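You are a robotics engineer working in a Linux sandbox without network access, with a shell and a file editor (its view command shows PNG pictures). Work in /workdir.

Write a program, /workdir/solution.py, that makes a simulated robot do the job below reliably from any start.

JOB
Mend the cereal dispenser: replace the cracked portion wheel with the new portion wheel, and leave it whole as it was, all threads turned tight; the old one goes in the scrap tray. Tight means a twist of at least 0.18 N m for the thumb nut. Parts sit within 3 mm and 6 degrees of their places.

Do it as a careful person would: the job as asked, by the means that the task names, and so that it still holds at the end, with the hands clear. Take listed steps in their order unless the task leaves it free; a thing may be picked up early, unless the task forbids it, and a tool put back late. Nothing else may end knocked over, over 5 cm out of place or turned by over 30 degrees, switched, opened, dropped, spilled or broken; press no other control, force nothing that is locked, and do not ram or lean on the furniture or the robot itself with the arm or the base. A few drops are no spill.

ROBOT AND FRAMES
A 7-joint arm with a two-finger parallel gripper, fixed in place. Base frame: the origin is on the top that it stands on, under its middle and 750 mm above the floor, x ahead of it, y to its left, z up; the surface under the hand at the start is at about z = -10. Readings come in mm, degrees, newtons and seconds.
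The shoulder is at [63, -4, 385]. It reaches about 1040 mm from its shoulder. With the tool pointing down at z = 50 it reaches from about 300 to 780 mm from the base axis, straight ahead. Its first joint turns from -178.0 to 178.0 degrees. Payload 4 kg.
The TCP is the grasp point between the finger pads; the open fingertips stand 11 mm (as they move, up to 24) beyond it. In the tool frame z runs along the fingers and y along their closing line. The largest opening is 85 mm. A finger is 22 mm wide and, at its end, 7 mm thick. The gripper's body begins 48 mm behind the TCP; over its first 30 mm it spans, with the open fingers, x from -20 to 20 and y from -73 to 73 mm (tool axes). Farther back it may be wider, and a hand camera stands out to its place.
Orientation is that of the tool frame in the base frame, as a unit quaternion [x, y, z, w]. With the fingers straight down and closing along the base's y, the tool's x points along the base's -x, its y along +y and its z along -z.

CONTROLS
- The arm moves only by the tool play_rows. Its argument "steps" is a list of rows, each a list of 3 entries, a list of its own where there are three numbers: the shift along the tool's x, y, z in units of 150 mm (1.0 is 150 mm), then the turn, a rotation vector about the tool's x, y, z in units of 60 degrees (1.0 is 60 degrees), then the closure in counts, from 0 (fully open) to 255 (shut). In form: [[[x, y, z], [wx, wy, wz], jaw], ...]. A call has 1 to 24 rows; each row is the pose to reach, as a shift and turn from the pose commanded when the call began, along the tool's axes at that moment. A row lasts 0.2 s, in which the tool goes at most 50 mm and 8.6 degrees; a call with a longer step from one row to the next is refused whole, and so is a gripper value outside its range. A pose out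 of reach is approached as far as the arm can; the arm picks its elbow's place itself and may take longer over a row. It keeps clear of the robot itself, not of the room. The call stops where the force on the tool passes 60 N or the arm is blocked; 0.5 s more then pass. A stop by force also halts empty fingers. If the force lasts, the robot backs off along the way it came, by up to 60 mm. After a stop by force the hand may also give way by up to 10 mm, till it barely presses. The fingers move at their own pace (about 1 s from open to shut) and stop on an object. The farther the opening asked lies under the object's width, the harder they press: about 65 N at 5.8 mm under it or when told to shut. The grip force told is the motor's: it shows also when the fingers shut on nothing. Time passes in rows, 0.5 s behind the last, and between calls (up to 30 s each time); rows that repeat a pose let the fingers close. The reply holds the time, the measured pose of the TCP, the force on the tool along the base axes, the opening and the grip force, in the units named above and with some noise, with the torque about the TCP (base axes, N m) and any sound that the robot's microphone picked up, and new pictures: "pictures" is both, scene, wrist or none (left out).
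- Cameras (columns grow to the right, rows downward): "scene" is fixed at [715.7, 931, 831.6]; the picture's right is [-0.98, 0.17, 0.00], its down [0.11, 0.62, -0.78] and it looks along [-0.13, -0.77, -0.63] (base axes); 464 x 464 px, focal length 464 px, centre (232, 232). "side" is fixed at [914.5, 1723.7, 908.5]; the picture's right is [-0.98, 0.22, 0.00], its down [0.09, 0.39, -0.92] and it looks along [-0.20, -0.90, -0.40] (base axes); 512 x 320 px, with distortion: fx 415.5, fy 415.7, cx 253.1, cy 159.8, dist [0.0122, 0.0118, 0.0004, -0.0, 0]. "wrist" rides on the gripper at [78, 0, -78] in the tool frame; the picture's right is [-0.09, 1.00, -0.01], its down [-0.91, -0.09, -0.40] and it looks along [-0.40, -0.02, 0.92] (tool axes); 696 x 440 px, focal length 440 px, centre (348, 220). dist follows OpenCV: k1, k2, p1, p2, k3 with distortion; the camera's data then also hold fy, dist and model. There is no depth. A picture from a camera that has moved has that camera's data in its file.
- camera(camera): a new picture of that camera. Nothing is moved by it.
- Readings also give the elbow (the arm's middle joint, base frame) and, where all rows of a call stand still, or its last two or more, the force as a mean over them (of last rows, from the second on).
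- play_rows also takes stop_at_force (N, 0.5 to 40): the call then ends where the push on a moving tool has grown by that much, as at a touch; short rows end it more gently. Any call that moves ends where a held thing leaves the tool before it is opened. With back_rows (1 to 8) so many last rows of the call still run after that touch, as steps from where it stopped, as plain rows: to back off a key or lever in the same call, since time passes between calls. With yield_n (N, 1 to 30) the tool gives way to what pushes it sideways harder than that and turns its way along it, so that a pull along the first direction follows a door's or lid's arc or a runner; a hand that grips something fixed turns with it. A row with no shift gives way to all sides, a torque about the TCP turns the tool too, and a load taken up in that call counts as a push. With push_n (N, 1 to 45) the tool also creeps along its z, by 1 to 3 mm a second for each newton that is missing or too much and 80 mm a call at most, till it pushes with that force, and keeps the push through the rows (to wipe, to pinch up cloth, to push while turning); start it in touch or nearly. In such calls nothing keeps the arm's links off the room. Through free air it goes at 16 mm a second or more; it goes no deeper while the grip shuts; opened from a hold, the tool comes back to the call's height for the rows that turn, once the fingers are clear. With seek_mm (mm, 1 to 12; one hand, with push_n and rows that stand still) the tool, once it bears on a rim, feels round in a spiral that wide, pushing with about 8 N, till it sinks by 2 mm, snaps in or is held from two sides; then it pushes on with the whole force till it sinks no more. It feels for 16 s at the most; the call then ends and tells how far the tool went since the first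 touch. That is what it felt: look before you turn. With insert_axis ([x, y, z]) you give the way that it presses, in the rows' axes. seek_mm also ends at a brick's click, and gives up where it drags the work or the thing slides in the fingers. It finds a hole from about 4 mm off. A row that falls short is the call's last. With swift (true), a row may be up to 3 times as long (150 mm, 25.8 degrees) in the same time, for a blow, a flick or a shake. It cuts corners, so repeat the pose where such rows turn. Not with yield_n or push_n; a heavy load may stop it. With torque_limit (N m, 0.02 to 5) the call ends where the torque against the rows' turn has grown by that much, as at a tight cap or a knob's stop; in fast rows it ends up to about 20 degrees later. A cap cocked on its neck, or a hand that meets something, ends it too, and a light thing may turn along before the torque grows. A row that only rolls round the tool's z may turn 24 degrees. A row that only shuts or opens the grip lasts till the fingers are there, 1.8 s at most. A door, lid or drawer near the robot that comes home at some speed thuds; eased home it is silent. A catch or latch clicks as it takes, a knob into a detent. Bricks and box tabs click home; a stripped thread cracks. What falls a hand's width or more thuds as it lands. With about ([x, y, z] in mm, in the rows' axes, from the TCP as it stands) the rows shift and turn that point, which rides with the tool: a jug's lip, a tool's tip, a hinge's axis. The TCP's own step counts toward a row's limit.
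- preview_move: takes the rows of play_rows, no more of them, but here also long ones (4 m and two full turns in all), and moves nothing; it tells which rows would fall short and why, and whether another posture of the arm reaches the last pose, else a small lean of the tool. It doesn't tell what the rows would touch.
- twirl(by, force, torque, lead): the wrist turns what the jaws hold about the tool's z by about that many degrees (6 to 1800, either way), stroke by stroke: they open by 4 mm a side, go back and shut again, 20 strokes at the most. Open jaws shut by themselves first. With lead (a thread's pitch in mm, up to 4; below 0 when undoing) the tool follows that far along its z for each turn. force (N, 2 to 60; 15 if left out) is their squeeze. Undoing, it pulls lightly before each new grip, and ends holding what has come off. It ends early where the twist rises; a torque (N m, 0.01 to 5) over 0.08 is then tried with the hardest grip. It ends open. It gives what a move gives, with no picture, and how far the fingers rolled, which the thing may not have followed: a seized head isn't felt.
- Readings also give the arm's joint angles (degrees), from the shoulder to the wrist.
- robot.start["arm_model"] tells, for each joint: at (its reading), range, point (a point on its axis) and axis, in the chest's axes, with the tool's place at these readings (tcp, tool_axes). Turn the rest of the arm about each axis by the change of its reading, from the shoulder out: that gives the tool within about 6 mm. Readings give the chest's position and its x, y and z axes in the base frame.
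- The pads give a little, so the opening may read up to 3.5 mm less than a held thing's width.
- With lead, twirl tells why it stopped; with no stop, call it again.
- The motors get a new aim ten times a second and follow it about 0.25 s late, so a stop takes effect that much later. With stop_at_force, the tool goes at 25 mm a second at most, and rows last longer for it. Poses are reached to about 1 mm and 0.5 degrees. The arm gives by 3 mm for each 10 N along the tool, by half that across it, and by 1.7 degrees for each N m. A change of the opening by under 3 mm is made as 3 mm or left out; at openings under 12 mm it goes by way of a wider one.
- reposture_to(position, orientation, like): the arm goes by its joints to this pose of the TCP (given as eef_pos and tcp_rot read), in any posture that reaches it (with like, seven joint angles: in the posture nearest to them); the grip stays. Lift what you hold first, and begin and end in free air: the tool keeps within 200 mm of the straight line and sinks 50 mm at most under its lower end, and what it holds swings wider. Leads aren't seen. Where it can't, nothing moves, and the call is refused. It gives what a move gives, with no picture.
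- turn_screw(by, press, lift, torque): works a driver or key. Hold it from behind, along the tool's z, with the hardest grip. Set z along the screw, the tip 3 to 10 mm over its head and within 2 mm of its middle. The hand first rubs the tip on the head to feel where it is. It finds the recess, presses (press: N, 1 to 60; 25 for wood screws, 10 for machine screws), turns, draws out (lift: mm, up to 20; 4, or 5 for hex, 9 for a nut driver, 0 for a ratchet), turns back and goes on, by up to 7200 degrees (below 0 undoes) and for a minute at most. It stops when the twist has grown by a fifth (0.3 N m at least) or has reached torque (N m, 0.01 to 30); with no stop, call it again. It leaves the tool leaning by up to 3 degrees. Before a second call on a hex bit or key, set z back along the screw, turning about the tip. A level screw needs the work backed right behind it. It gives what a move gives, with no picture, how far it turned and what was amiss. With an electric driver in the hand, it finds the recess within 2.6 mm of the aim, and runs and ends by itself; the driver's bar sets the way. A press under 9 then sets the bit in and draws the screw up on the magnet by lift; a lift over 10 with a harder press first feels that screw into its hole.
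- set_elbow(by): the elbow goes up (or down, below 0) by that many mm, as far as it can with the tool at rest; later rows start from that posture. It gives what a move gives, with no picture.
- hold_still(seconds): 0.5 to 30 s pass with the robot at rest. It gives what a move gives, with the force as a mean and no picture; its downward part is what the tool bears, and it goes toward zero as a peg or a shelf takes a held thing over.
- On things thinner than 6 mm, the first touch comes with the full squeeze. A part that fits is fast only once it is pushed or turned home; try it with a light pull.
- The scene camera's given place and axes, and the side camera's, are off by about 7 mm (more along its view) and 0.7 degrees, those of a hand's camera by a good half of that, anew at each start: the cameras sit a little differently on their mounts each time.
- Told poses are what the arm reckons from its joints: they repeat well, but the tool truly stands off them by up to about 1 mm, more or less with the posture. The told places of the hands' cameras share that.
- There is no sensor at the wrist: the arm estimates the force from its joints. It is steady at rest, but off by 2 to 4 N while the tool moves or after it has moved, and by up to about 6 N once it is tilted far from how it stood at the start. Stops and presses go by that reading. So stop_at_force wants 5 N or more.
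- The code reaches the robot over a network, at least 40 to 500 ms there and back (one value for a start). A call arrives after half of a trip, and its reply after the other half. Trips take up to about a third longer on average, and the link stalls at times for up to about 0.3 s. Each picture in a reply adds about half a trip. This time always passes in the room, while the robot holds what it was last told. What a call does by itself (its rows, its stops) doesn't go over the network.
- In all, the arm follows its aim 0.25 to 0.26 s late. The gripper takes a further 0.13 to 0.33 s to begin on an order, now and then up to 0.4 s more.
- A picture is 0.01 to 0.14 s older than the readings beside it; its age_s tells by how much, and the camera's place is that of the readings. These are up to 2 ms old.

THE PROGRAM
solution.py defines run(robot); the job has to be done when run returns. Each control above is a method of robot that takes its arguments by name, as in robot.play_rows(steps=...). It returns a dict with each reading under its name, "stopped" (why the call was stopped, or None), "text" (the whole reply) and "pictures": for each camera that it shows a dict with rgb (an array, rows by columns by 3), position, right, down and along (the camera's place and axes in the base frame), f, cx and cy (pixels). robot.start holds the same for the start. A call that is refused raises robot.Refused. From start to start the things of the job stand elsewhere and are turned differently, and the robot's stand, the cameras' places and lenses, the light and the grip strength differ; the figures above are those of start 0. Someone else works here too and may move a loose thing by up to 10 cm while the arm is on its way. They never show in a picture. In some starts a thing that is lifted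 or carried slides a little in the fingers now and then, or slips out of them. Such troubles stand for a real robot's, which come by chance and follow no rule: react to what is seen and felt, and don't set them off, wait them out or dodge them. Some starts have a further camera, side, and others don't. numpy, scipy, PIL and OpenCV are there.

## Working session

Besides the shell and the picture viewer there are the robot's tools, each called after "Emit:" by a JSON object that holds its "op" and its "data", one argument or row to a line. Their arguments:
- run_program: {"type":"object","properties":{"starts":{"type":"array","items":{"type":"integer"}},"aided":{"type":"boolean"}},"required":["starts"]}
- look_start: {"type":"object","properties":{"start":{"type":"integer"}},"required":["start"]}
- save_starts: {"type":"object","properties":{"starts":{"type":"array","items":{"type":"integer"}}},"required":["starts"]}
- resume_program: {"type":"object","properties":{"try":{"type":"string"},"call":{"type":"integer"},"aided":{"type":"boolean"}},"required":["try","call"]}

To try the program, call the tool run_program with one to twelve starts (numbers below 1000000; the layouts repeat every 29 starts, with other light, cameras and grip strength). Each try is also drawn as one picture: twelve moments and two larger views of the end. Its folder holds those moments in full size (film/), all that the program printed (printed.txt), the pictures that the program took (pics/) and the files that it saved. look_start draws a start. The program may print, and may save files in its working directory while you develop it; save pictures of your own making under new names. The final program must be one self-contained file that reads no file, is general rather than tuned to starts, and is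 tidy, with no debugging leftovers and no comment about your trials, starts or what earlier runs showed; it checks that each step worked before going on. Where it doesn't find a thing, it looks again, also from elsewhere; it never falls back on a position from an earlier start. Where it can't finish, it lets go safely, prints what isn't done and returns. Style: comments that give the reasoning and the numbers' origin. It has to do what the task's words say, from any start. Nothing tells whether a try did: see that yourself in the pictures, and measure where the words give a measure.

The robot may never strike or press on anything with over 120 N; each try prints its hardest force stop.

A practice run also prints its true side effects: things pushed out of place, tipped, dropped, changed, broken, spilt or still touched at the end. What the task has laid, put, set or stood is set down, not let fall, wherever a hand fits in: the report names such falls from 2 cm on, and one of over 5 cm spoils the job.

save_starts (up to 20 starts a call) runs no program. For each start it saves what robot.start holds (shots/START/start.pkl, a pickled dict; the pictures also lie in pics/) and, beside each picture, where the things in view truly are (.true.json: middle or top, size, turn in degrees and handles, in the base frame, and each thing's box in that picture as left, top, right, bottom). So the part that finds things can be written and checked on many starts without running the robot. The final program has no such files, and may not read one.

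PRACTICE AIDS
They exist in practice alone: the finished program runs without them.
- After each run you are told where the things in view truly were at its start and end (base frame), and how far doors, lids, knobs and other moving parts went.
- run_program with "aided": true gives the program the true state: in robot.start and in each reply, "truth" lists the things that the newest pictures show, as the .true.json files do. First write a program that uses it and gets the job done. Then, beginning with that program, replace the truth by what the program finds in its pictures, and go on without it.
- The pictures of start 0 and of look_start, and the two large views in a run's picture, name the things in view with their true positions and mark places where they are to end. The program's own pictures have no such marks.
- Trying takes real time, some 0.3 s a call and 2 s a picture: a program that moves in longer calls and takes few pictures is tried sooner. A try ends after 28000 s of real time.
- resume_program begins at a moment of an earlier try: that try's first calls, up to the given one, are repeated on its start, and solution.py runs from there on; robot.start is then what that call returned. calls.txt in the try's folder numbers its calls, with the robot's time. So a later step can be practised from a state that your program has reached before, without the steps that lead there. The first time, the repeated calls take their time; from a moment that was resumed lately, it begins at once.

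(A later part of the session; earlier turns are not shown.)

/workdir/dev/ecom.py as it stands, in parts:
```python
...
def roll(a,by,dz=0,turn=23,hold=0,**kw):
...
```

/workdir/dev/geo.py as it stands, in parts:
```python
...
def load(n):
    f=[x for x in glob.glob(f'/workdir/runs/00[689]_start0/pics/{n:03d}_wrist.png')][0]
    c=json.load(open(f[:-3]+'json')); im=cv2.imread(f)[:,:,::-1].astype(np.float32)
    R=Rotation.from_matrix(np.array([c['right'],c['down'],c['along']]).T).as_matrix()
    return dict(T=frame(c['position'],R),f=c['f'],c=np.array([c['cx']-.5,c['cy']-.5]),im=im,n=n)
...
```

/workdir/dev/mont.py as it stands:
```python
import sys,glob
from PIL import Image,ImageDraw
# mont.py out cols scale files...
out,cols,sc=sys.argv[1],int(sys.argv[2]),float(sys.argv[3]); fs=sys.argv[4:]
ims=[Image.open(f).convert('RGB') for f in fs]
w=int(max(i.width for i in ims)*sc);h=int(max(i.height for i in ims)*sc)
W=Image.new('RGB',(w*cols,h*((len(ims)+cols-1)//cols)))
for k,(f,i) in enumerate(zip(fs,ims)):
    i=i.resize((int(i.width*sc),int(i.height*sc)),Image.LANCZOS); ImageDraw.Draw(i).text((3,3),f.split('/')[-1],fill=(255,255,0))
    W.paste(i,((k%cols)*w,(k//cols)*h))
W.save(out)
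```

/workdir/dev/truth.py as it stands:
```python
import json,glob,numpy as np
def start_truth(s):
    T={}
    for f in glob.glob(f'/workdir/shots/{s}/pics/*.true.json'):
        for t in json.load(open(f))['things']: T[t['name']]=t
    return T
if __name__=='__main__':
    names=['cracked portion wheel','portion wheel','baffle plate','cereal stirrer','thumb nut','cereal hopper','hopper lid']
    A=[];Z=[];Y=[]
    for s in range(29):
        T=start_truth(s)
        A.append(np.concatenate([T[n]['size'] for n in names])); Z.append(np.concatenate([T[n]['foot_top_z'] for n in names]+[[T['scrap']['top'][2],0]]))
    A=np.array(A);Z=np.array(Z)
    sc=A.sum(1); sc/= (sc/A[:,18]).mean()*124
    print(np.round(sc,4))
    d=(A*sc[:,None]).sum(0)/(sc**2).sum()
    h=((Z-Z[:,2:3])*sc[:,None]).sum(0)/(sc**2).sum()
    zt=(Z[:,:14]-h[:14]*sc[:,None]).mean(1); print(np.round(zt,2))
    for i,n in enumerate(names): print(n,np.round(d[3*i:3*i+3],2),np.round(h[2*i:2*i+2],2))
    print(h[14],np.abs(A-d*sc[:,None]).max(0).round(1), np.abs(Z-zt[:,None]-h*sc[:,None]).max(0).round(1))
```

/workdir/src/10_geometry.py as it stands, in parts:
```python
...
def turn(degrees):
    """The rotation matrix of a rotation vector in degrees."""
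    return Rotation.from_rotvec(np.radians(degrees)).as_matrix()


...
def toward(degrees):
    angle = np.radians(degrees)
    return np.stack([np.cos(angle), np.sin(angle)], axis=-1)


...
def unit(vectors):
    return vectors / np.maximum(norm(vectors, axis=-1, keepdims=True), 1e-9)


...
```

View /workdir/v/m.png

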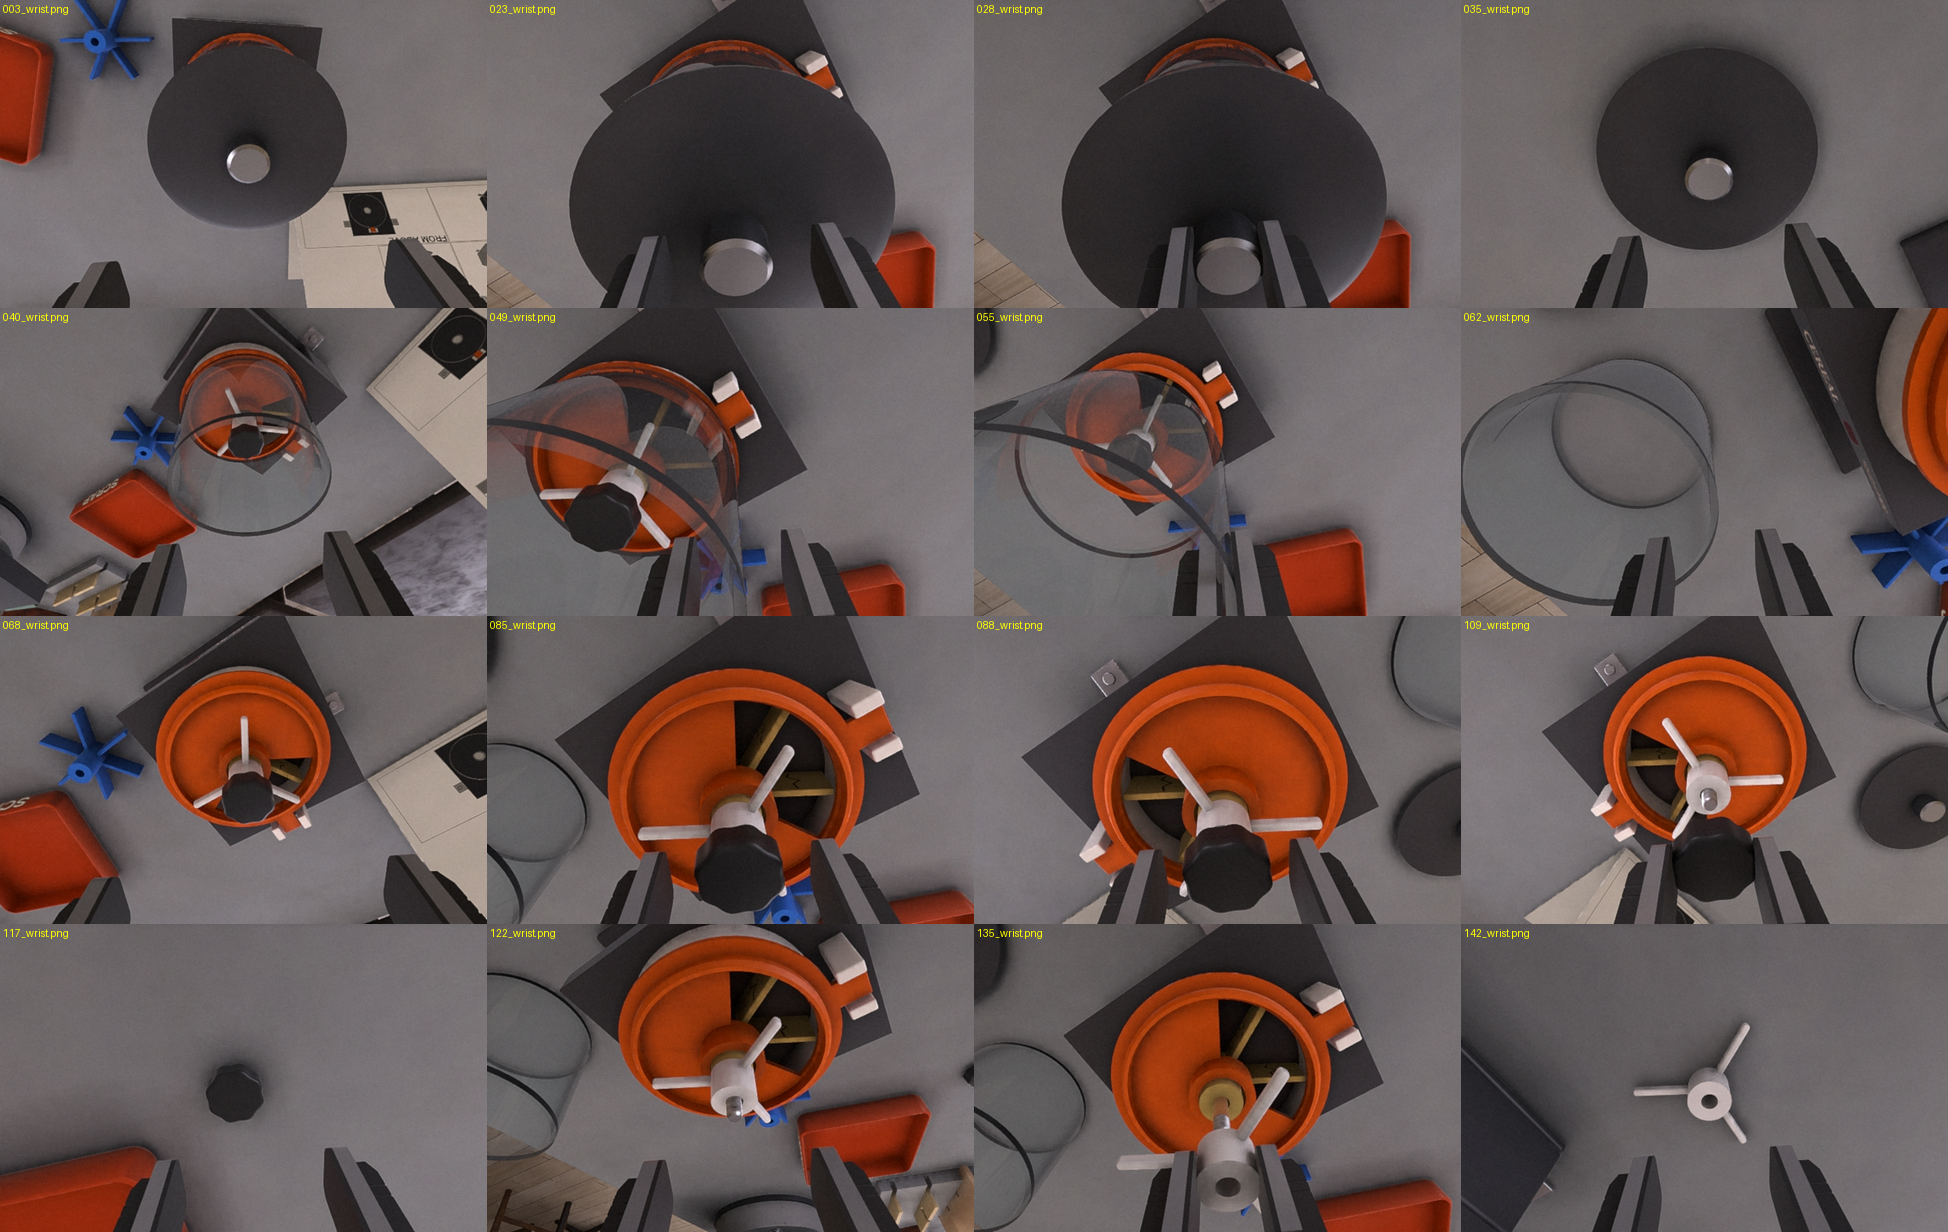

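View /workdir/v/m2.png

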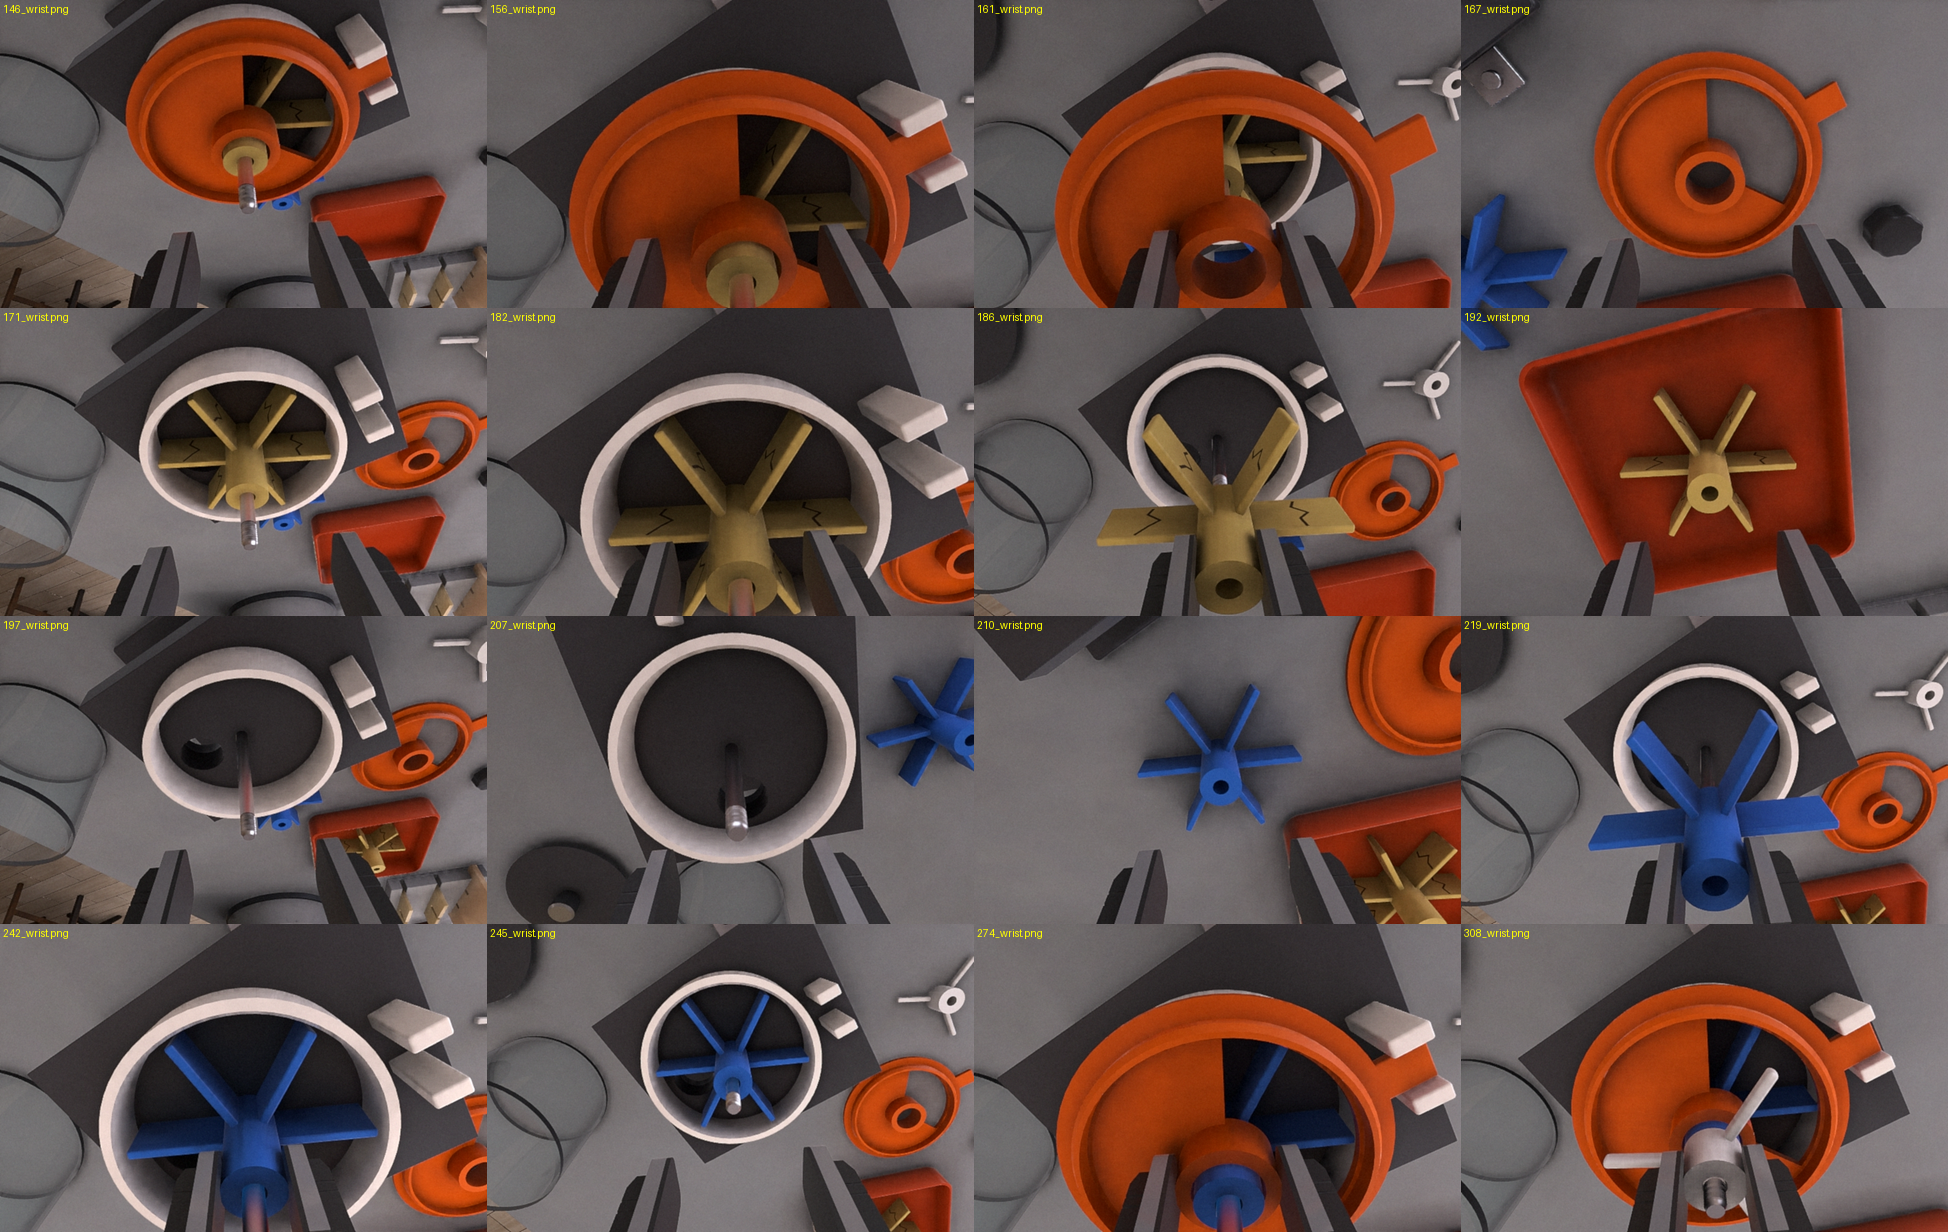

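```bash
cd /workdir && cat > /tmp/a.py <<'E'
import pickle,numpy as np,sys
sys.path.insert(0,'dev')
from truth import start_truth
from scipy.spatial.transform import Rotation as Rot
for s in range(29):
    d=pickle.load(open(f'shots/{s}/start.pkl','rb'))
    R=Rot.from_quat(d['tcp_rot']).as_matrix(); w=d['pictures']['wrist']
    T=start_truth(s)
    print(s,np.round(R.T@(np.array(w['position'])-d['eef_pos'])),np.round(R.T@w['along'],2),w['f'],w['rgb'].shape,[(k,p.get('model'),p['rgb'].shape[:2],round(p['f'])) for k,p in d['pictures'].items() if k!='wrist'],'dist' in w,T['scrap'].get('size'),round(T['scrap']['top'][2]-T['portion wheel']['foot_top_z'][0]))
print(d.keys(), [list(p.keys()) for p in d['pictures'].values()]); print(T['scrap']); print(T['baffle plate']); print(T.keys()); print(d['text'])
E
python /tmp/a.py
```

```text
0 [ 77.   0. -77.] [-0.4  -0.02  0.92] 440.5 (440, 696, 3) [('scene', None, (464, 464), 464), ('side', 'radial', (320, 512), 416)] False [151.0, 151.0] 5
1 [ 80.   5. -77.] [-0.49  0.02  0.87] 395.0 (440, 696, 3) [('scene', None, (464, 464), 637), ('side', 'radial', (320, 512), 392)] False [145.0, 145.0] 4
2 [ 83.   2. -80.] [-0.38 -0.07  0.92] 400.7 (440, 696, 3) [('scene', None, (464, 464), 438), ('side', 'radial', (320, 512), 428)] False [155.0, 155.0] 3
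3 [ 81.   6. -81.] [-0.37 -0.05  0.93] 468.2 (440, 696, 3) [('scene', None, (464, 464), 566), ('side', 'radial', (320, 512), 373)] False [150.0, 150.0] 4
4 [ 79.   2. -83.] [-0.35  0.    0.94] 375.7 (440, 696, 3) [('scene', None, (464, 464), 573), ('side', 'radial', (320, 512), 432)] False [145.0, 145.0] 4
5 [ 84.   3. -83.] [-0.47 -0.07  0.88] 373.7 (440, 696, 3) [('scene', None, (464, 464), 637), ('side', 'radial', (320, 512), 432)] False [138.0, 138.0] 4
6 [ 80.   4. -81.] [-0.36  0.04  0.93] 392.5 (440, 696, 3) [('scene', None, (464, 464), 597), ('side', 'radial', (320, 512), 424)] False [150.0, 150.0] 4
7 [ 80.  -4. -78.] [-0.43  0.04  0.9 ] 426.2 (440, 696, 3) [('scene', None, (464, 464), 550), ('side', 'radial', (320, 512), 424)] False [146.0, 146.0] 4
8 [ 80.  -3. -79.] [-0.38 -0.06  0.92] 461.5 (440, 696, 3) [('scene', None, (464, 464), 443), ('side', 'radial', (320, 512), 441)] False [149.0, 149.0] 4
9 [ 79.   1. -82.] [-0.47 -0.04  0.88] 447.3 (440, 696, 3) [('scene', None, (464, 464), 637), ('side', 'radial', (320, 512), 318)] False [137.0, 137.0] 4
10 [ 76.   0. -77.] [-0.41 -0.07  0.91] 436.2 (440, 696, 3) [('scene', None, (464, 464), 451), ('side', 'radial', (320, 512), 432)] False [142.0, 142.0] 4
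11 [ 74.   3. -79.] [-0.42 -0.05  0.91] 391.8 (440, 696, 3) [('scene', None, (464, 464), 616), ('side', 'radial', (320, 512), 428)] False [136.0, 136.0] 4
12 [ 80.   1. -79.] [-0.4  -0.01  0.92] 389.1 (440, 696, 3) [('scene', None, (464, 464), 480), ('side', 'radial', (320, 512), 313)] False [136.0, 136.0] 4
13 [ 78.  -3. -80.] [-0.48  0.01  0.88] 412.0 (440, 696, 3) [('scene', None, (464, 464), 637), ('side', 'radial', (320, 512), 416)] False [140.0, 140.0] 4
14 [ 82.  -2. -81.] [-0.5   0.04  0.87] 385.5 (440, 696, 3) [('scene', None, (464, 464), 452), ('side', 'radial', (320, 512), 432)] False [145.0, 145.0] 4
15 [ 75.   0. -80.] [-0.37 -0.03  0.93] 462.5 (440, 696, 3) [('scene', None, (464, 464), 637), ('side', 'radial', (320, 512), 325)] False [136.0, 136.0] 4
16 [ 80.   2. -83.] [-0.39  0.02  0.92] 466.8 (440, 696, 3) [('scene', None, (464, 464), 210), ('side', 'radial', (320, 512), 296)] False [139.0, 139.0] 4
17 [ 85.  -5. -81.] [-0.42 -0.    0.91] 390.6 (440, 696, 3) [('scene', None, (464, 464), 453), ('side', 'radial', (320, 512), 429)] False [145.0, 145.0] 7
18 [ 79.  -1. -81.] [-0.36  0.02  0.93] 380.9 (440, 696, 3) [('scene', None, (464, 464), 637), ('side', 'radial', (320, 512), 441)] False [142.0, 142.0] 4
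19 [ 74.  -4. -78.] [-0.44  0.06  0.9 ] 453.7 (440, 696, 3) [('scene', None, (464, 464), 594), ('side', 'radial', (320, 512), 437)] False [154.0, 154.0] 4
20 [ 82.   4. -81.] [-0.46 -0.02  0.89] 379.9 (440, 696, 3) [('scene', None, (464, 464), 637), ('side', 'radial', (320, 512), 420)] False [142.0, 142.0] 4
21 [ 80.   3. -82.] [-0.47 -0.06  0.88] 447.2 (440, 696, 3) [('scene', None, (464, 464), 430), ('side', 'radial', (320, 512), 424)] False [135.0, 135.0] 4
22 [ 79.  -4. -80.] [-0.49  0.06  0.87] 459.3 (440, 696, 3) [('scene', None, (464, 464), 556), ('side', 'radial', (320, 512), 398)] False [149.0, 149.0] 4
23 [ 75.  -1. -78.] [-0.48 -0.05  0.88] 404.9 (440, 696, 3) [('scene', None, (464, 464), 404), ('side', 'radial', (320, 512), 437)] False [151.0, 151.0] 4
24 [ 81.  -4. -84.] [-0.42 -0.05  0.91] 421.7 (440, 696, 3) [('scene', None, (464, 464), 637), ('side', 'radial', (320, 512), 437)] False [140.0, 140.0] 4
25 [ 79.   1. -83.] [-0.4   0.02  0.92] 458.4 (440, 696, 3) [('scene', None, (464, 464), 473), ('side', 'radial', (320, 512), 437)] False [146.0, 146.0] 4
26 [ 79.  -6. -83.] [-0.39 -0.06  0.92] 384.4 (440, 696, 3) [('scene', None, (464, 464), 430), ('side', 'radial', (320, 512), 420)] False [152.0, 152.0] 4
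27 [ 73.   4. -79.] [-0.5   0.06  0.87] 403.3 (440, 696, 3) [('scene', None, (464, 464), 637), ('side', 'radial', (320, 512), 446)] False [144.0, 144.0] 4
28 [ 79.  -0. -83.] [-0.41 -0.04  0.91] 394.6 (440, 696, 3) [('scene', None, (464, 464), 466), ('side', 'radial', (320, 512), 437)] False [140.0, 140.0] 4
dict_keys(['stopped', 'text', 'time', 'eef_pos', 'tcp_rot', 'force', 'torque', 'width', 'grasp_force', 'joint angles', 'elbow', 'chest position', 'chest axes', 'pictures', 'arm_model']) [['position', 'right', 'down', 'along', 'f', 'cx', 'cy', 'age_s', 'rgb'], ['position', 'right', 'down', 'along', 'f', 'cx', 'cy', 'age_s', 'rgb'], ['position', 'right', 'down', 'along', 'f', 'cx', 'cy', 'fy', 'dist', 'model', 'age_s', 'rgb']]
{'name': 'scrap', 'top': [439.0, 71.0, 2.0], 'size': [140.0, 140.0], 'yaw': -142.0}
{'name': 'baffle plate', 'centre': [390.0, 328.0, 116.0], 'size': [125.0, 141.0, 19.0], 'yaw': -121.0, 'tilt': 0, 'foot_top_z': [106.0, 125.0], 'box': [252, 247, 306, 285]}
dict_keys(['portion wheel', 'baffle plate', 'cereal stirrer', 'cereal hopper', 'hopper lid', 'thumb nut', 'cracked portion wheel', 'scrap'])
time: 0.0
eef_pos: [459.4, 26.6, 465.6]
tcp_rot: [-0.001, 1.0, 0.002, 0.001]
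force: [0.0, -0.1, 0.1]
torque: [0.02, -0.01, -0.01]
width: 85.3
grasp_force: 0.1
joint angles: [-44.7, 34.2, -87.5, 80.5, 34.3, 96.3, 142.1]
elbow: [216.0, -170.8, 736.0]
chest position: [-0.1, 0.1, 384.7]
chest axes: [[1.0, 0.0, 0.0], [0.0, 1.0, 0.0], [0.0, 0.0, 1.0]]
```

```bash
cd /workdir && cat dev/e9.py | head -60; tail -30 runs/014_start0/printed.txt | cut -c1-260; ls runs/014_start0
```

```text
def run(robot):
    a=Arm(robot,jaw=255); a.say()
    for j in (250,246,242,238,234,228,220,200,165):
        a.jaw=j; a.play([(a.p,a.R)]); a.say(str(j)); a.pic(); tr(a,'cereal hopper')
 t 934.4 p [567.3, 87.7, 204.1] err [0. 0. 0.] rerr [0. 0. 0.] yaw 10.4 F [-1.7, 0.8, 1.0] T [-0.19, 0.08, 0.16] w 4.8 g 61.9 stop stopped in row 5: it sank and bears again, or is held from two sides;  ['mean force: [-1.9, 0.54, 6.76]', 'the tool went since th
250 t 935.8 p [567.3, 87.7, 204.1] err [0. 0. 0.] rerr [0. 0. 0.] yaw 10.4 F [-1.5, 1.0, 1.0] T [-0.16, 0.05, 0.13] w 4.8 g 36.3 stop None ['mean force: [-1.45, 0.87, 0.81]']
   TRUE cereal hopper ([556.0, 144.0, 155.0], -141.0, 0, [103.0, 207.0])
246 t 937.5 p [567.3, 87.7, 204.1] err [0. 0. 0.] rerr [0. 0. 0.] yaw 10.4 F [-1.4, 1.0, 0.9] T [-0.16, 0.06, 0.12] w 4.8 g 29.3 stop None ['mean force: [-1.39, 0.92, 0.83]']
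   TRUE cereal hopper ([556.0, 144.0, 155.0], -141.0, 0, [103.0, 207.0])
242 t 939.2 p [567.3, 87.8, 204.1] err [0.  0.1 0. ] rerr [0. 0. 0.] yaw 10.4 F [-1.5, 0.9, 1.0] T [-0.14, 0.05, 0.13] w 4.8 g 17.6 stop None ['mean force: [-1.39, 0.92, 0.84]']
   TRUE cereal hopper ([556.0, 144.0, 155.0], -141.0, 0, [103.0, 207.0])
238 t 941.1 p [567.3, 88.0, 204.3] err [0.  0.3 0.2] rerr [0. 0. 0.] yaw 10.4 F [-0.3, 1.3, -0.7] T [-0.19, 0.29, 0.0] w 6.0 g 0.5 stop None ['mean force: [-1.16, 0.84, 0.41]']
   TRUE cereal hopper ([556.0, 145.0, 155.0], -140.0, 0, [103.0, 206.0])
234 t 942.2 p [567.3, 88.0, 204.2] err [0.  0.3 0.1] rerr [0. 0. 0.] yaw 10.4 F [-0.2, 1.6, -0.8] T [-0.18, 0.27, 0.0] w 6.0 g 0.2 stop None ['mean force: [-0.22, 1.55, -0.77]']
   TRUE cereal hopper ([556.0, 145.0, 155.0], -140.0, 0, [103.0, 206.0])
228 t 943.9 p [567.4, 87.5, 204.2] err [ 0.1 -0.2  0.1] rerr [0. 0. 0.] yaw 10.4 F [0.1, 0.6, -1.1] T [-0.18, 0.28, -0.01] w 8.4 g 0.1 stop None ['mean force: [0.0, 1.0, -1.03]']
   TRUE cereal hopper ([556.0, 145.0, 155.0], -140.0, 0, [103.0, 206.0])
220 t 945.6 p [567.4, 87.6, 204.2] err [ 0.1 -0.1  0.1] rerr [0. 0. 0.] yaw 10.4 F [0.1, 0.8, -1.3] T [-0.2, 0.28, -0.01] w 11.6 g 0.1 stop None ['mean force: [0.06, 0.71, -1.14]']
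   TRUE cereal hopper ([556.0, 145.0, 155.0], -140.0, 0, [103.0, 206.0])
200 t 947.0 p [567.4, 87.6, 204.2] err [ 0.1 -0.1  0.1] rerr [0. 0. 0.] yaw 10.4 F [0.2, 0.8, -1.2] T [-0.19, 0.29, 0.01] w 18.4 g 0.1 stop None ['mean force: [0.05, 0.71, -1.17]']
   TRUE cereal hopper ([556.0, 145.0, 155.0], -140.0, 0, [103.0, 206.0])
165 t 948.5 p [567.4, 87.6, 204.2] err [ 0.1 -0.1  0.1] rerr [0. 0. 0.] yaw 10.4 F [0.0, 0.9, -1.2] T [-0.22, 0.26, 0.01] w 30.4 g 0.1 stop None ['mean force: [0.04, 0.71, -1.15]']
   TRUE cereal hopper ([556.0, 145.0, 155.0], -140.0, 0, [103.0, 206.0])
calls.txt
film
film.png
pics
printed.txt
solution.py
```

```bash
cd /workdir && cat > src/20_shapes.py <<'E'


# ---------------------------------------------------------------- the parts

def arc(radius, first=0.0, last=360.0):
    """Points of a circle, or of a part of one, 3 mm or 10 degrees apart at most."""
    sweep = abs(last - first)
    count = max(int(sweep / 10), int(np.radians(sweep) * radius / 3))
    return radius * toward(np.linspace(first, last, count, endpoint=sweep < 360))


def bar(angle, near, far, width):
    """A rectangle that runs outward along the heading angle."""
    corners = np.array([(near, -width / 2), (far, -width / 2), (far, width / 2), (near, width / 2)])
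    return corners @ turn((0, 0, angle))[:2, :2].T


class Shape:
    """A body of upright prisms, each given as (low, high, outer loop, holes ...)."""

    CELL, HALF = 0.5, 100.0

    def __init__(self, *prisms, clear=False):
        self.prisms, self.clear = prisms, clear
        size = int(2 * self.HALF / self.CELL)
        self.top = np.full((size, size), -np.inf, np.float32)
        self.bottom = np.full((size, size), np.inf, np.float32)
        rows = []
        for low, high, *loops in prisms:
            cover = np.zeros((size, size), np.uint8)
            paint(cover, [(loop + self.HALF) / self.CELL for loop in loops])
            self.top[cover > 0] = np.maximum(self.top[cover > 0], high)
            self.bottom[cover > 0] = np.minimum(self.bottom[cover > 0], low)
            for loop in [loops[0]] + [hole[::-1] for hole in loops[1:]]:
                rows += self.edges(loop, low, high)
        self.points, self.along, self.face_a, self.face_b = np.array(rows).transpose(1, 0, 2)
        self.height = self.points[:, 2].max()
        self.radius = norm(self.points[:, :2], axis=1).max()

    @staticmethod
    def edges(loop, low, high):
        """Points on a prism's edges, each with the edge's direction and its two faces' normals."""
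        sides = np.roll(loop, -1, axis=0) - loop
        along = np.c_[unit(sides), np.zeros(len(loop))]
        out = np.cross(along, (0, 0, 1))
        rows = []
        for i, (corner, side) in enumerate(zip(loop, sides)):
            count = max(1, int(norm(side) / 2))
            for share in (np.arange(count) + 0.5) / count:
                for z, up in ((low, -1), (high, 1)):
                    rows.append(((*(corner + share * side), z), along[i], out[i], (0, 0, up)))
            for z in np.arange(low + 2, high - 1.9, 2):
                rows.append(((*corner, z), (0, 0, 1), out[i - 1], out[i]))
        return rows

    def contains(self, points):
        cell = np.rint((points[..., :2] + self.HALF) / self.CELL)
        column, row = np.moveaxis(np.clip(cell, 0, len(self.top) - 1).astype(int), -1, 0)
        return (self.bottom[row, column] < points[..., 2]) & (points[..., 2] < self.top[row, column])

    def outline(self, eye):
        """The edge points that stand against the background as seen from eye,
        with their directions along the edge and out of the body."""
        ray = unit(self.points - eye)
        keep = (ray * self.face_a).sum(1) * (ray * self.face_b).sum(1) < 0
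        points, along, ray = self.points[keep], self.along[keep], ray[keep]
        out = unit(np.cross(along, ray))
        out *= np.sign((out * (self.face_a + self.face_b)[keep]).sum(1))[:, None]
        if self.clear:
            return points, along, out
        span = np.hypot(2 * self.radius, self.height)
        line = points + np.arange(-span, span, 1.5)[:, None, None] * ray
        free = ~(self.contains(line + 0.9 * out) | self.contains(line + 2.5 * out)).any(0)
        return points[free], along[free], out[free]

    def slices(self):
        """Level cuts through the body, as lists of loops in space."""
        for low, high, *loops in self.prisms:
            for z in np.linspace(low, high, int((high - low) / 4) + 2):
                yield [np.c_[loop, np.full(len(loop), z)] for loop in loops]
E
cat >> src/10_geometry.py <<'E'


def paint(image, loops):
    """Sets to 1 what the loops enclose; they are given in pixels, fractions included."""
    cv2.fillPoly(image, [np.int32(np.clip(loop, -1e5, 1e5) * 16) for loop in loops], 1, shift=4)
E
cat > /tmp/a.py <<'E'
import cv2,numpy as np,glob
def L(n,x,y,r,sc):
    im=cv2.imread(glob.glob(f'runs/00[689]_start0/pics/{n:03d}_wrist.png')[0])
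    im=cv2.getRectSubPix(im,(2*r,2*r),(x,y)); im=(255*(im/255.)**.6).astype(np.uint8)
    return cv2.resize(im,(600,600),interpolation=cv2.INTER_CUBIC)
cv2.imwrite('v/m.png',np.vstack([np.hstack([L(117,335,242,60,1),L(88,362,350,100,1),L(142,335,230,110,1)]),np.hstack([L(135,330,300,140,1),L(210,352,200,130,1),L(171,520,130,80,1)])]))
E
python /tmp/a.py
```

```text
(no output)
```

View /workdir/v/m.png

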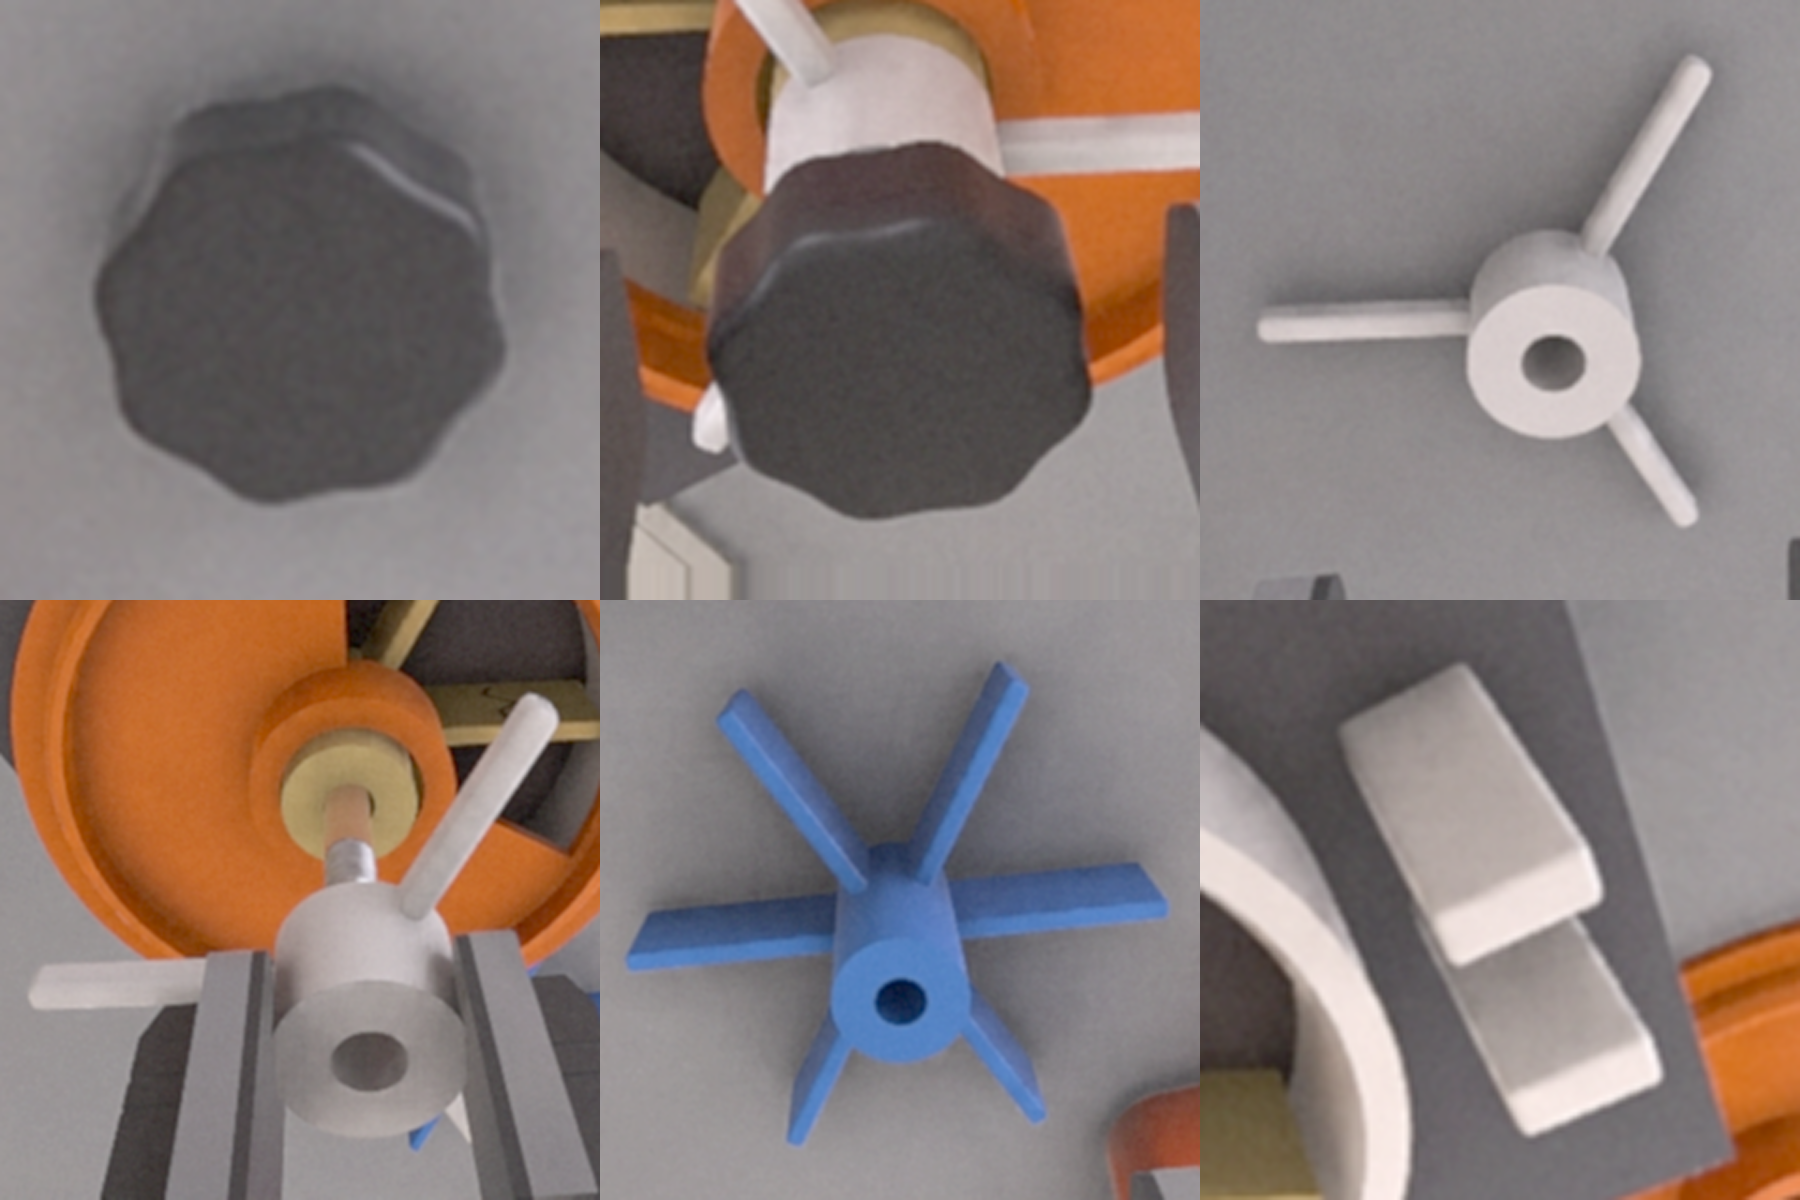

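```bash
cd /workdir && cat > /tmp/a.py <<'E'
import pickle,numpy as np,sys
for s in range(29):
    d=pickle.load(open(f'shots/{s}/start.pkl','rb'))
    m=d['arm_model']
    if s==0: print(m)
    J=m['joints'] if 'joints' in m else list(m.values())[0]['joints']
    print(s,d['chest position'],J[0]['point'],J[1]['point'],d['joint angles'],d['elbow'], round(180-np.degrees(np.arctan2(d['eef_pos'][1],d['eef_pos'][0]-60))))
E
python /tmp/a.py; grep -h -m3 "joints allow" -r runs/003_start0/printed.txt runs/004_start0/printed.txt | cut -c1-600
```

```text
{'at': [35.06, 24.37, -8.78, 77.43, 3.64, 78.43, 136.23], 'range': [[-175.0, 175.0], [-126.0, 126.0], [-175.0, 175.0], [2.0, 145.0], [-175.0, 175.0], [-117.0, 117.0], [-175.0, 175.0]], 'point': [[60.0, 0.0, -128.3], [63.1, -4.4, 0.0], [137.8, 40.3, 191.7], [204.5, 94.8, 383.7], [347.6, 240.8, 342.5], [422.4, 312.8, 321.3], [422.3, 313.1, 153.9]], 'axis': [[0.0, 0.0, 1.0], [-0.5745, 0.8185, 0.0], [-0.3378, -0.2371, -0.9109], [-0.6815, 0.7291, 0.063], [-0.7072, -0.6783, 0.1997], [-0.6921, 0.7218, 0.0008], [-0.0001, -0.0011, 1.0]], 'slides': [False, False, False, False, False, False, False], 'tcp': [422.3, 313.2, 11.8], 'tool_axes': [[-1.0, -0.0004, -0.0001], [-0.0004, 1.0, 0.0011], [0.0001, 0.0011, -1.0]]}
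 t 4.5 p [513.3, 133.8, 297.4] err [0.2 1.  0.7] rerr [ 0.   0.  -0.1] yaw -165.1 F [-0.6, -0.5, 0.4] T [0.01, 0.03, 0.12] w 85.2 g 0.0 stop None ["joints allow a turn about the tool's z of: [360.0, -50.0]"]
 t 9.0 p [474.8, 122.7, 239.9] err [-0.3  0.1  0. ] rerr [ 0.2  0.3 -0.1] yaw -165.2 F [0.0, 0.1, 1.7] T [-0.05, 0.13, 0.0] w 85.2 g 0.1 stop None ["joints allow a turn about the tool's z of: [360.0, -70.0]"]
 t 14.1 p [496.4, 202.7, 239.3] err [-0.1  0.2 -0.6] rerr [0.1 0.1 0.1] yaw 135.1 F [-0.9, 1.3, 0.3] T [-0.06, -0.12, 0.09] w 85.2 g 0.1 stop None ["joints allow a turn about the tool's z of: [330.0, -120.0]"]
SHORT t 3.5 p [734.5, 254.2, 398.5] err [-56.    9.2  -1.5] rerr [1.6 3.4 6.2] yaw 144.5 F [-1.7, -0.4, 0.7] T [0.05, -0.31, 0.16] w 85.2 g 0.1 stop None ['out of reach, approached as far as the arm can: row 8 (row 8: joint 4 at its end (1 is at the shoulder); short by 15.0 mm and 2.0 degrees)', "joints allow a turn about the tool's z of: [290.0, -50.0]"]Traceback (most recent call last):
  File "/tmp/a.py", line 6, in <module>
    J=m['joints'] if 'joints' in m else list(m.values())[0]['joints']
                                        ~~~~~~~~~~~~~~~~~~~^^^^^^^^^^
TypeError: list indices must be integers or slices, not str
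```

```bash
cd /workdir && cat > /tmp/a.py <<'E'
import pickle,numpy as np,sys
for s in range(29):
    d=pickle.load(open(f'shots/{s}/start.pkl','rb'))
    m=d['arm_model']
    print(s,d['chest position'],m['point'][0],d['joint angles'],d['elbow'], round(180-np.degrees(np.arctan2(d['eef_pos'][1],d['eef_pos'][0]-60))))
E
python /tmp/a.py; python dev/mont.py v/m.png 4 0.95 $(for i in 0 1 3 5 7 11 13 16 21 22 24 27; do echo shots/$i/pics/*side.png; done)
```

```text
0 [0.1, 0.0, 384.9] [60.0, 0.0, -128.3] [35.1, 24.4, -8.8, 77.4, 3.6, 78.4, 136.2] [205.0, 95.1, 768.9] 139
1 [-0.1, 0.1, 384.9] [60.0, 0.0, -128.3] [16.7, 19.8, 55.2, 79.6, -16.2, 88.8, -142.9] [203.9, 34.1, 779.0] 201
2 [0.0, -0.2, 384.9] [60.0, 0.0, -128.3] [10.7, 25.9, 47.8, 81.3, -19.1, 81.0, -142.8] [246.0, 27.0, 761.0] 200
3 [-0.1, -0.1, 384.8] [60.0, 0.0, -128.3] [-21.1, 17.0, -54.2, 78.5, 13.8, 91.3, 148.5] [168.0, -49.8, 789.0] 162
4 [-0.1, 0.0, 384.8] [60.0, 0.0, -128.3] [-11.5, 17.6, -47.8, 74.8, 12.9, 93.1, 145.7] [178.9, -31.8, 786.9] 158
5 [-0.0, -0.0, 384.8] [60.0, 0.0, -128.3] [25.1, 13.7, -13.7, 77.7, 3.2, 88.9, 141.5] [152.1, 37.1, 793.8] 145
6 [0.1, 0.0, 384.9] [60.0, 0.0, -128.3] [76.1, 6.4, -1.1, 90.9, 0.1, 82.7, 102.8] [76.1, 43.8, 803.0] 103
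7 [-0.1, -0.0, 384.6] [60.0, 0.0, -128.3] [92.9, 9.3, -1.4, 91.7, 0.2, 79.1, 85.7] [62.0, 68.0, 800.1] 86
8 [-0.0, 0.0, 384.8] [60.0, 0.0, -128.3] [62.6, 4.5, -0.7, 91.9, 0.1, 83.6, 116.8] [80.1, 27.1, 804.0] 117
9 [0.0, 0.1, 384.6] [60.0, 0.0, -128.3] [-44.2, 23.7, -71.7, 98.0, 23.2, 75.4, 148.1] [170.9, -121.0, 772.2] 173
10 [0.0, -0.1, 384.8] [60.0, 0.0, -128.3] [-47.5, 36.7, -90.1, 82.8, 37.0, 95.7, 141.8] [218.1, -190.0, 725.9] 179
11 [0.0, -0.0, 384.8] [60.0, 0.0, -128.3] [-26.7, 14.1, 24.1, 77.7, -5.7, 89.4, -129.7] [151.0, -52.1, 792.1] 224
12 [0.1, -0.1, 384.8] [60.0, 0.0, -128.3] [24.1, 26.2, -14.9, 70.9, 6.6, 83.7, 141.8] [230.0, 70.1, 763.0] 147
13 [0.2, 0.0, 384.7] [60.0, 0.0, -128.3] [48.1, 21.8, 4.4, 72.1, -1.7, 86.1, 136.1] [169.0, 113.0, 774.9] 135
14 [-0.0, 0.2, 384.8] [60.0, 0.0, -128.3] [24.5, 13.0, 57.9, 89.0, -11.1, 84.1, -146.1] [154.1, 33.9, 793.9] 201
15 [-0.1, -0.0, 384.8] [60.0, 0.0, -128.3] [-21.8, 27.5, 24.1, 78.1, -11.2, 76.7, -134.0] [240.0, -77.9, 756.9] 216
16 [-0.0, -0.1, 384.8] [60.0, 0.0, -128.3] [100.3, 22.8, 4.0, 75.7, -1.6, 81.5, 83.7] [35.9, 162.0, 773.1] 82
17 [-0.1, 0.1, 384.6] [60.0, 0.0, -128.3] [16.3, 14.9, -24.8, 81.2, 6.2, 85.2, 139.1] [163.0, 24.0, 792.1] 145
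18 [0.0, -0.1, 384.8] [60.0, 0.0, -128.3] [29.4, 20.1, 54.9, 86.7, -16.6, 81.8, -153.8] [193.9, 65.8, 778.0] 189
19 [-0.1, 0.2, 384.8] [60.0, 0.0, -128.3] [-38.7, 28.2, -64.2, 88.9, 25.7, 79.1, 152.2] [205.7, -127.8, 758.0] 177
20 [0.1, 0.1, 384.9] [60.0, 0.0, -128.3] [62.8, 18.6, 4.0, 79.4, -1.3, 82.0, 121.2] [126.9, 116.9, 783.0] 120
21 [0.1, 0.1, 384.7] [60.0, 0.0, -128.3] [-66.5, 18.3, 3.7, 87.5, -1.2, 74.3, -109.6] [107.9, -122.9, 784.0] 249
22 [-0.1, -0.1, 384.7] [60.0, 0.0, -128.3] [49.0, 34.1, 97.6, 81.9, -34.5, 100.9, -137.2] [228.1, 174.1, 730.1] 185
23 [-0.1, 0.1, 384.9] [60.0, 0.0, -128.3] [-25.4, 14.3, -57.9, 87.8, 12.1, 84.6, 147.1] [145.0, -50.1, 794.3] 160
24 [-0.0, -0.2, 384.7] [60.0, 0.0, -128.3] [-37.3, 23.6, -71.2, 89.6, 22.5, 83.0, 144.8] [184.0, -106.2, 772.9] 168
25 [0.0, -0.0, 384.9] [60.0, 0.0, -128.3] [-21.1, 25.5, 28.0, 79.9, -11.9, 77.5, -130.6] [228.9, -72.0, 763.0] 219
26 [-0.1, -0.0, 384.9] [60.0, 0.0, -128.3] [3.0, 26.5, -35.6, 68.5, 15.0, 89.4, 144.1] [244.9, 2.8, 763.0] 156
27 [-0.1, -0.0, 385.0] [60.0, 0.0, -128.3] [123.9, -40.6, 79.5, 95.8, 39.9, 92.2, 134.2] [219.1, -218.0, 708.0] 178
28 [-0.1, 0.1, 384.7] [60.0, 0.0, -128.3] [-44.7, 34.2, -87.5, 80.5, 34.3, 96.3, 142.1] [216.0, -170.8, 736.0] 176
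```

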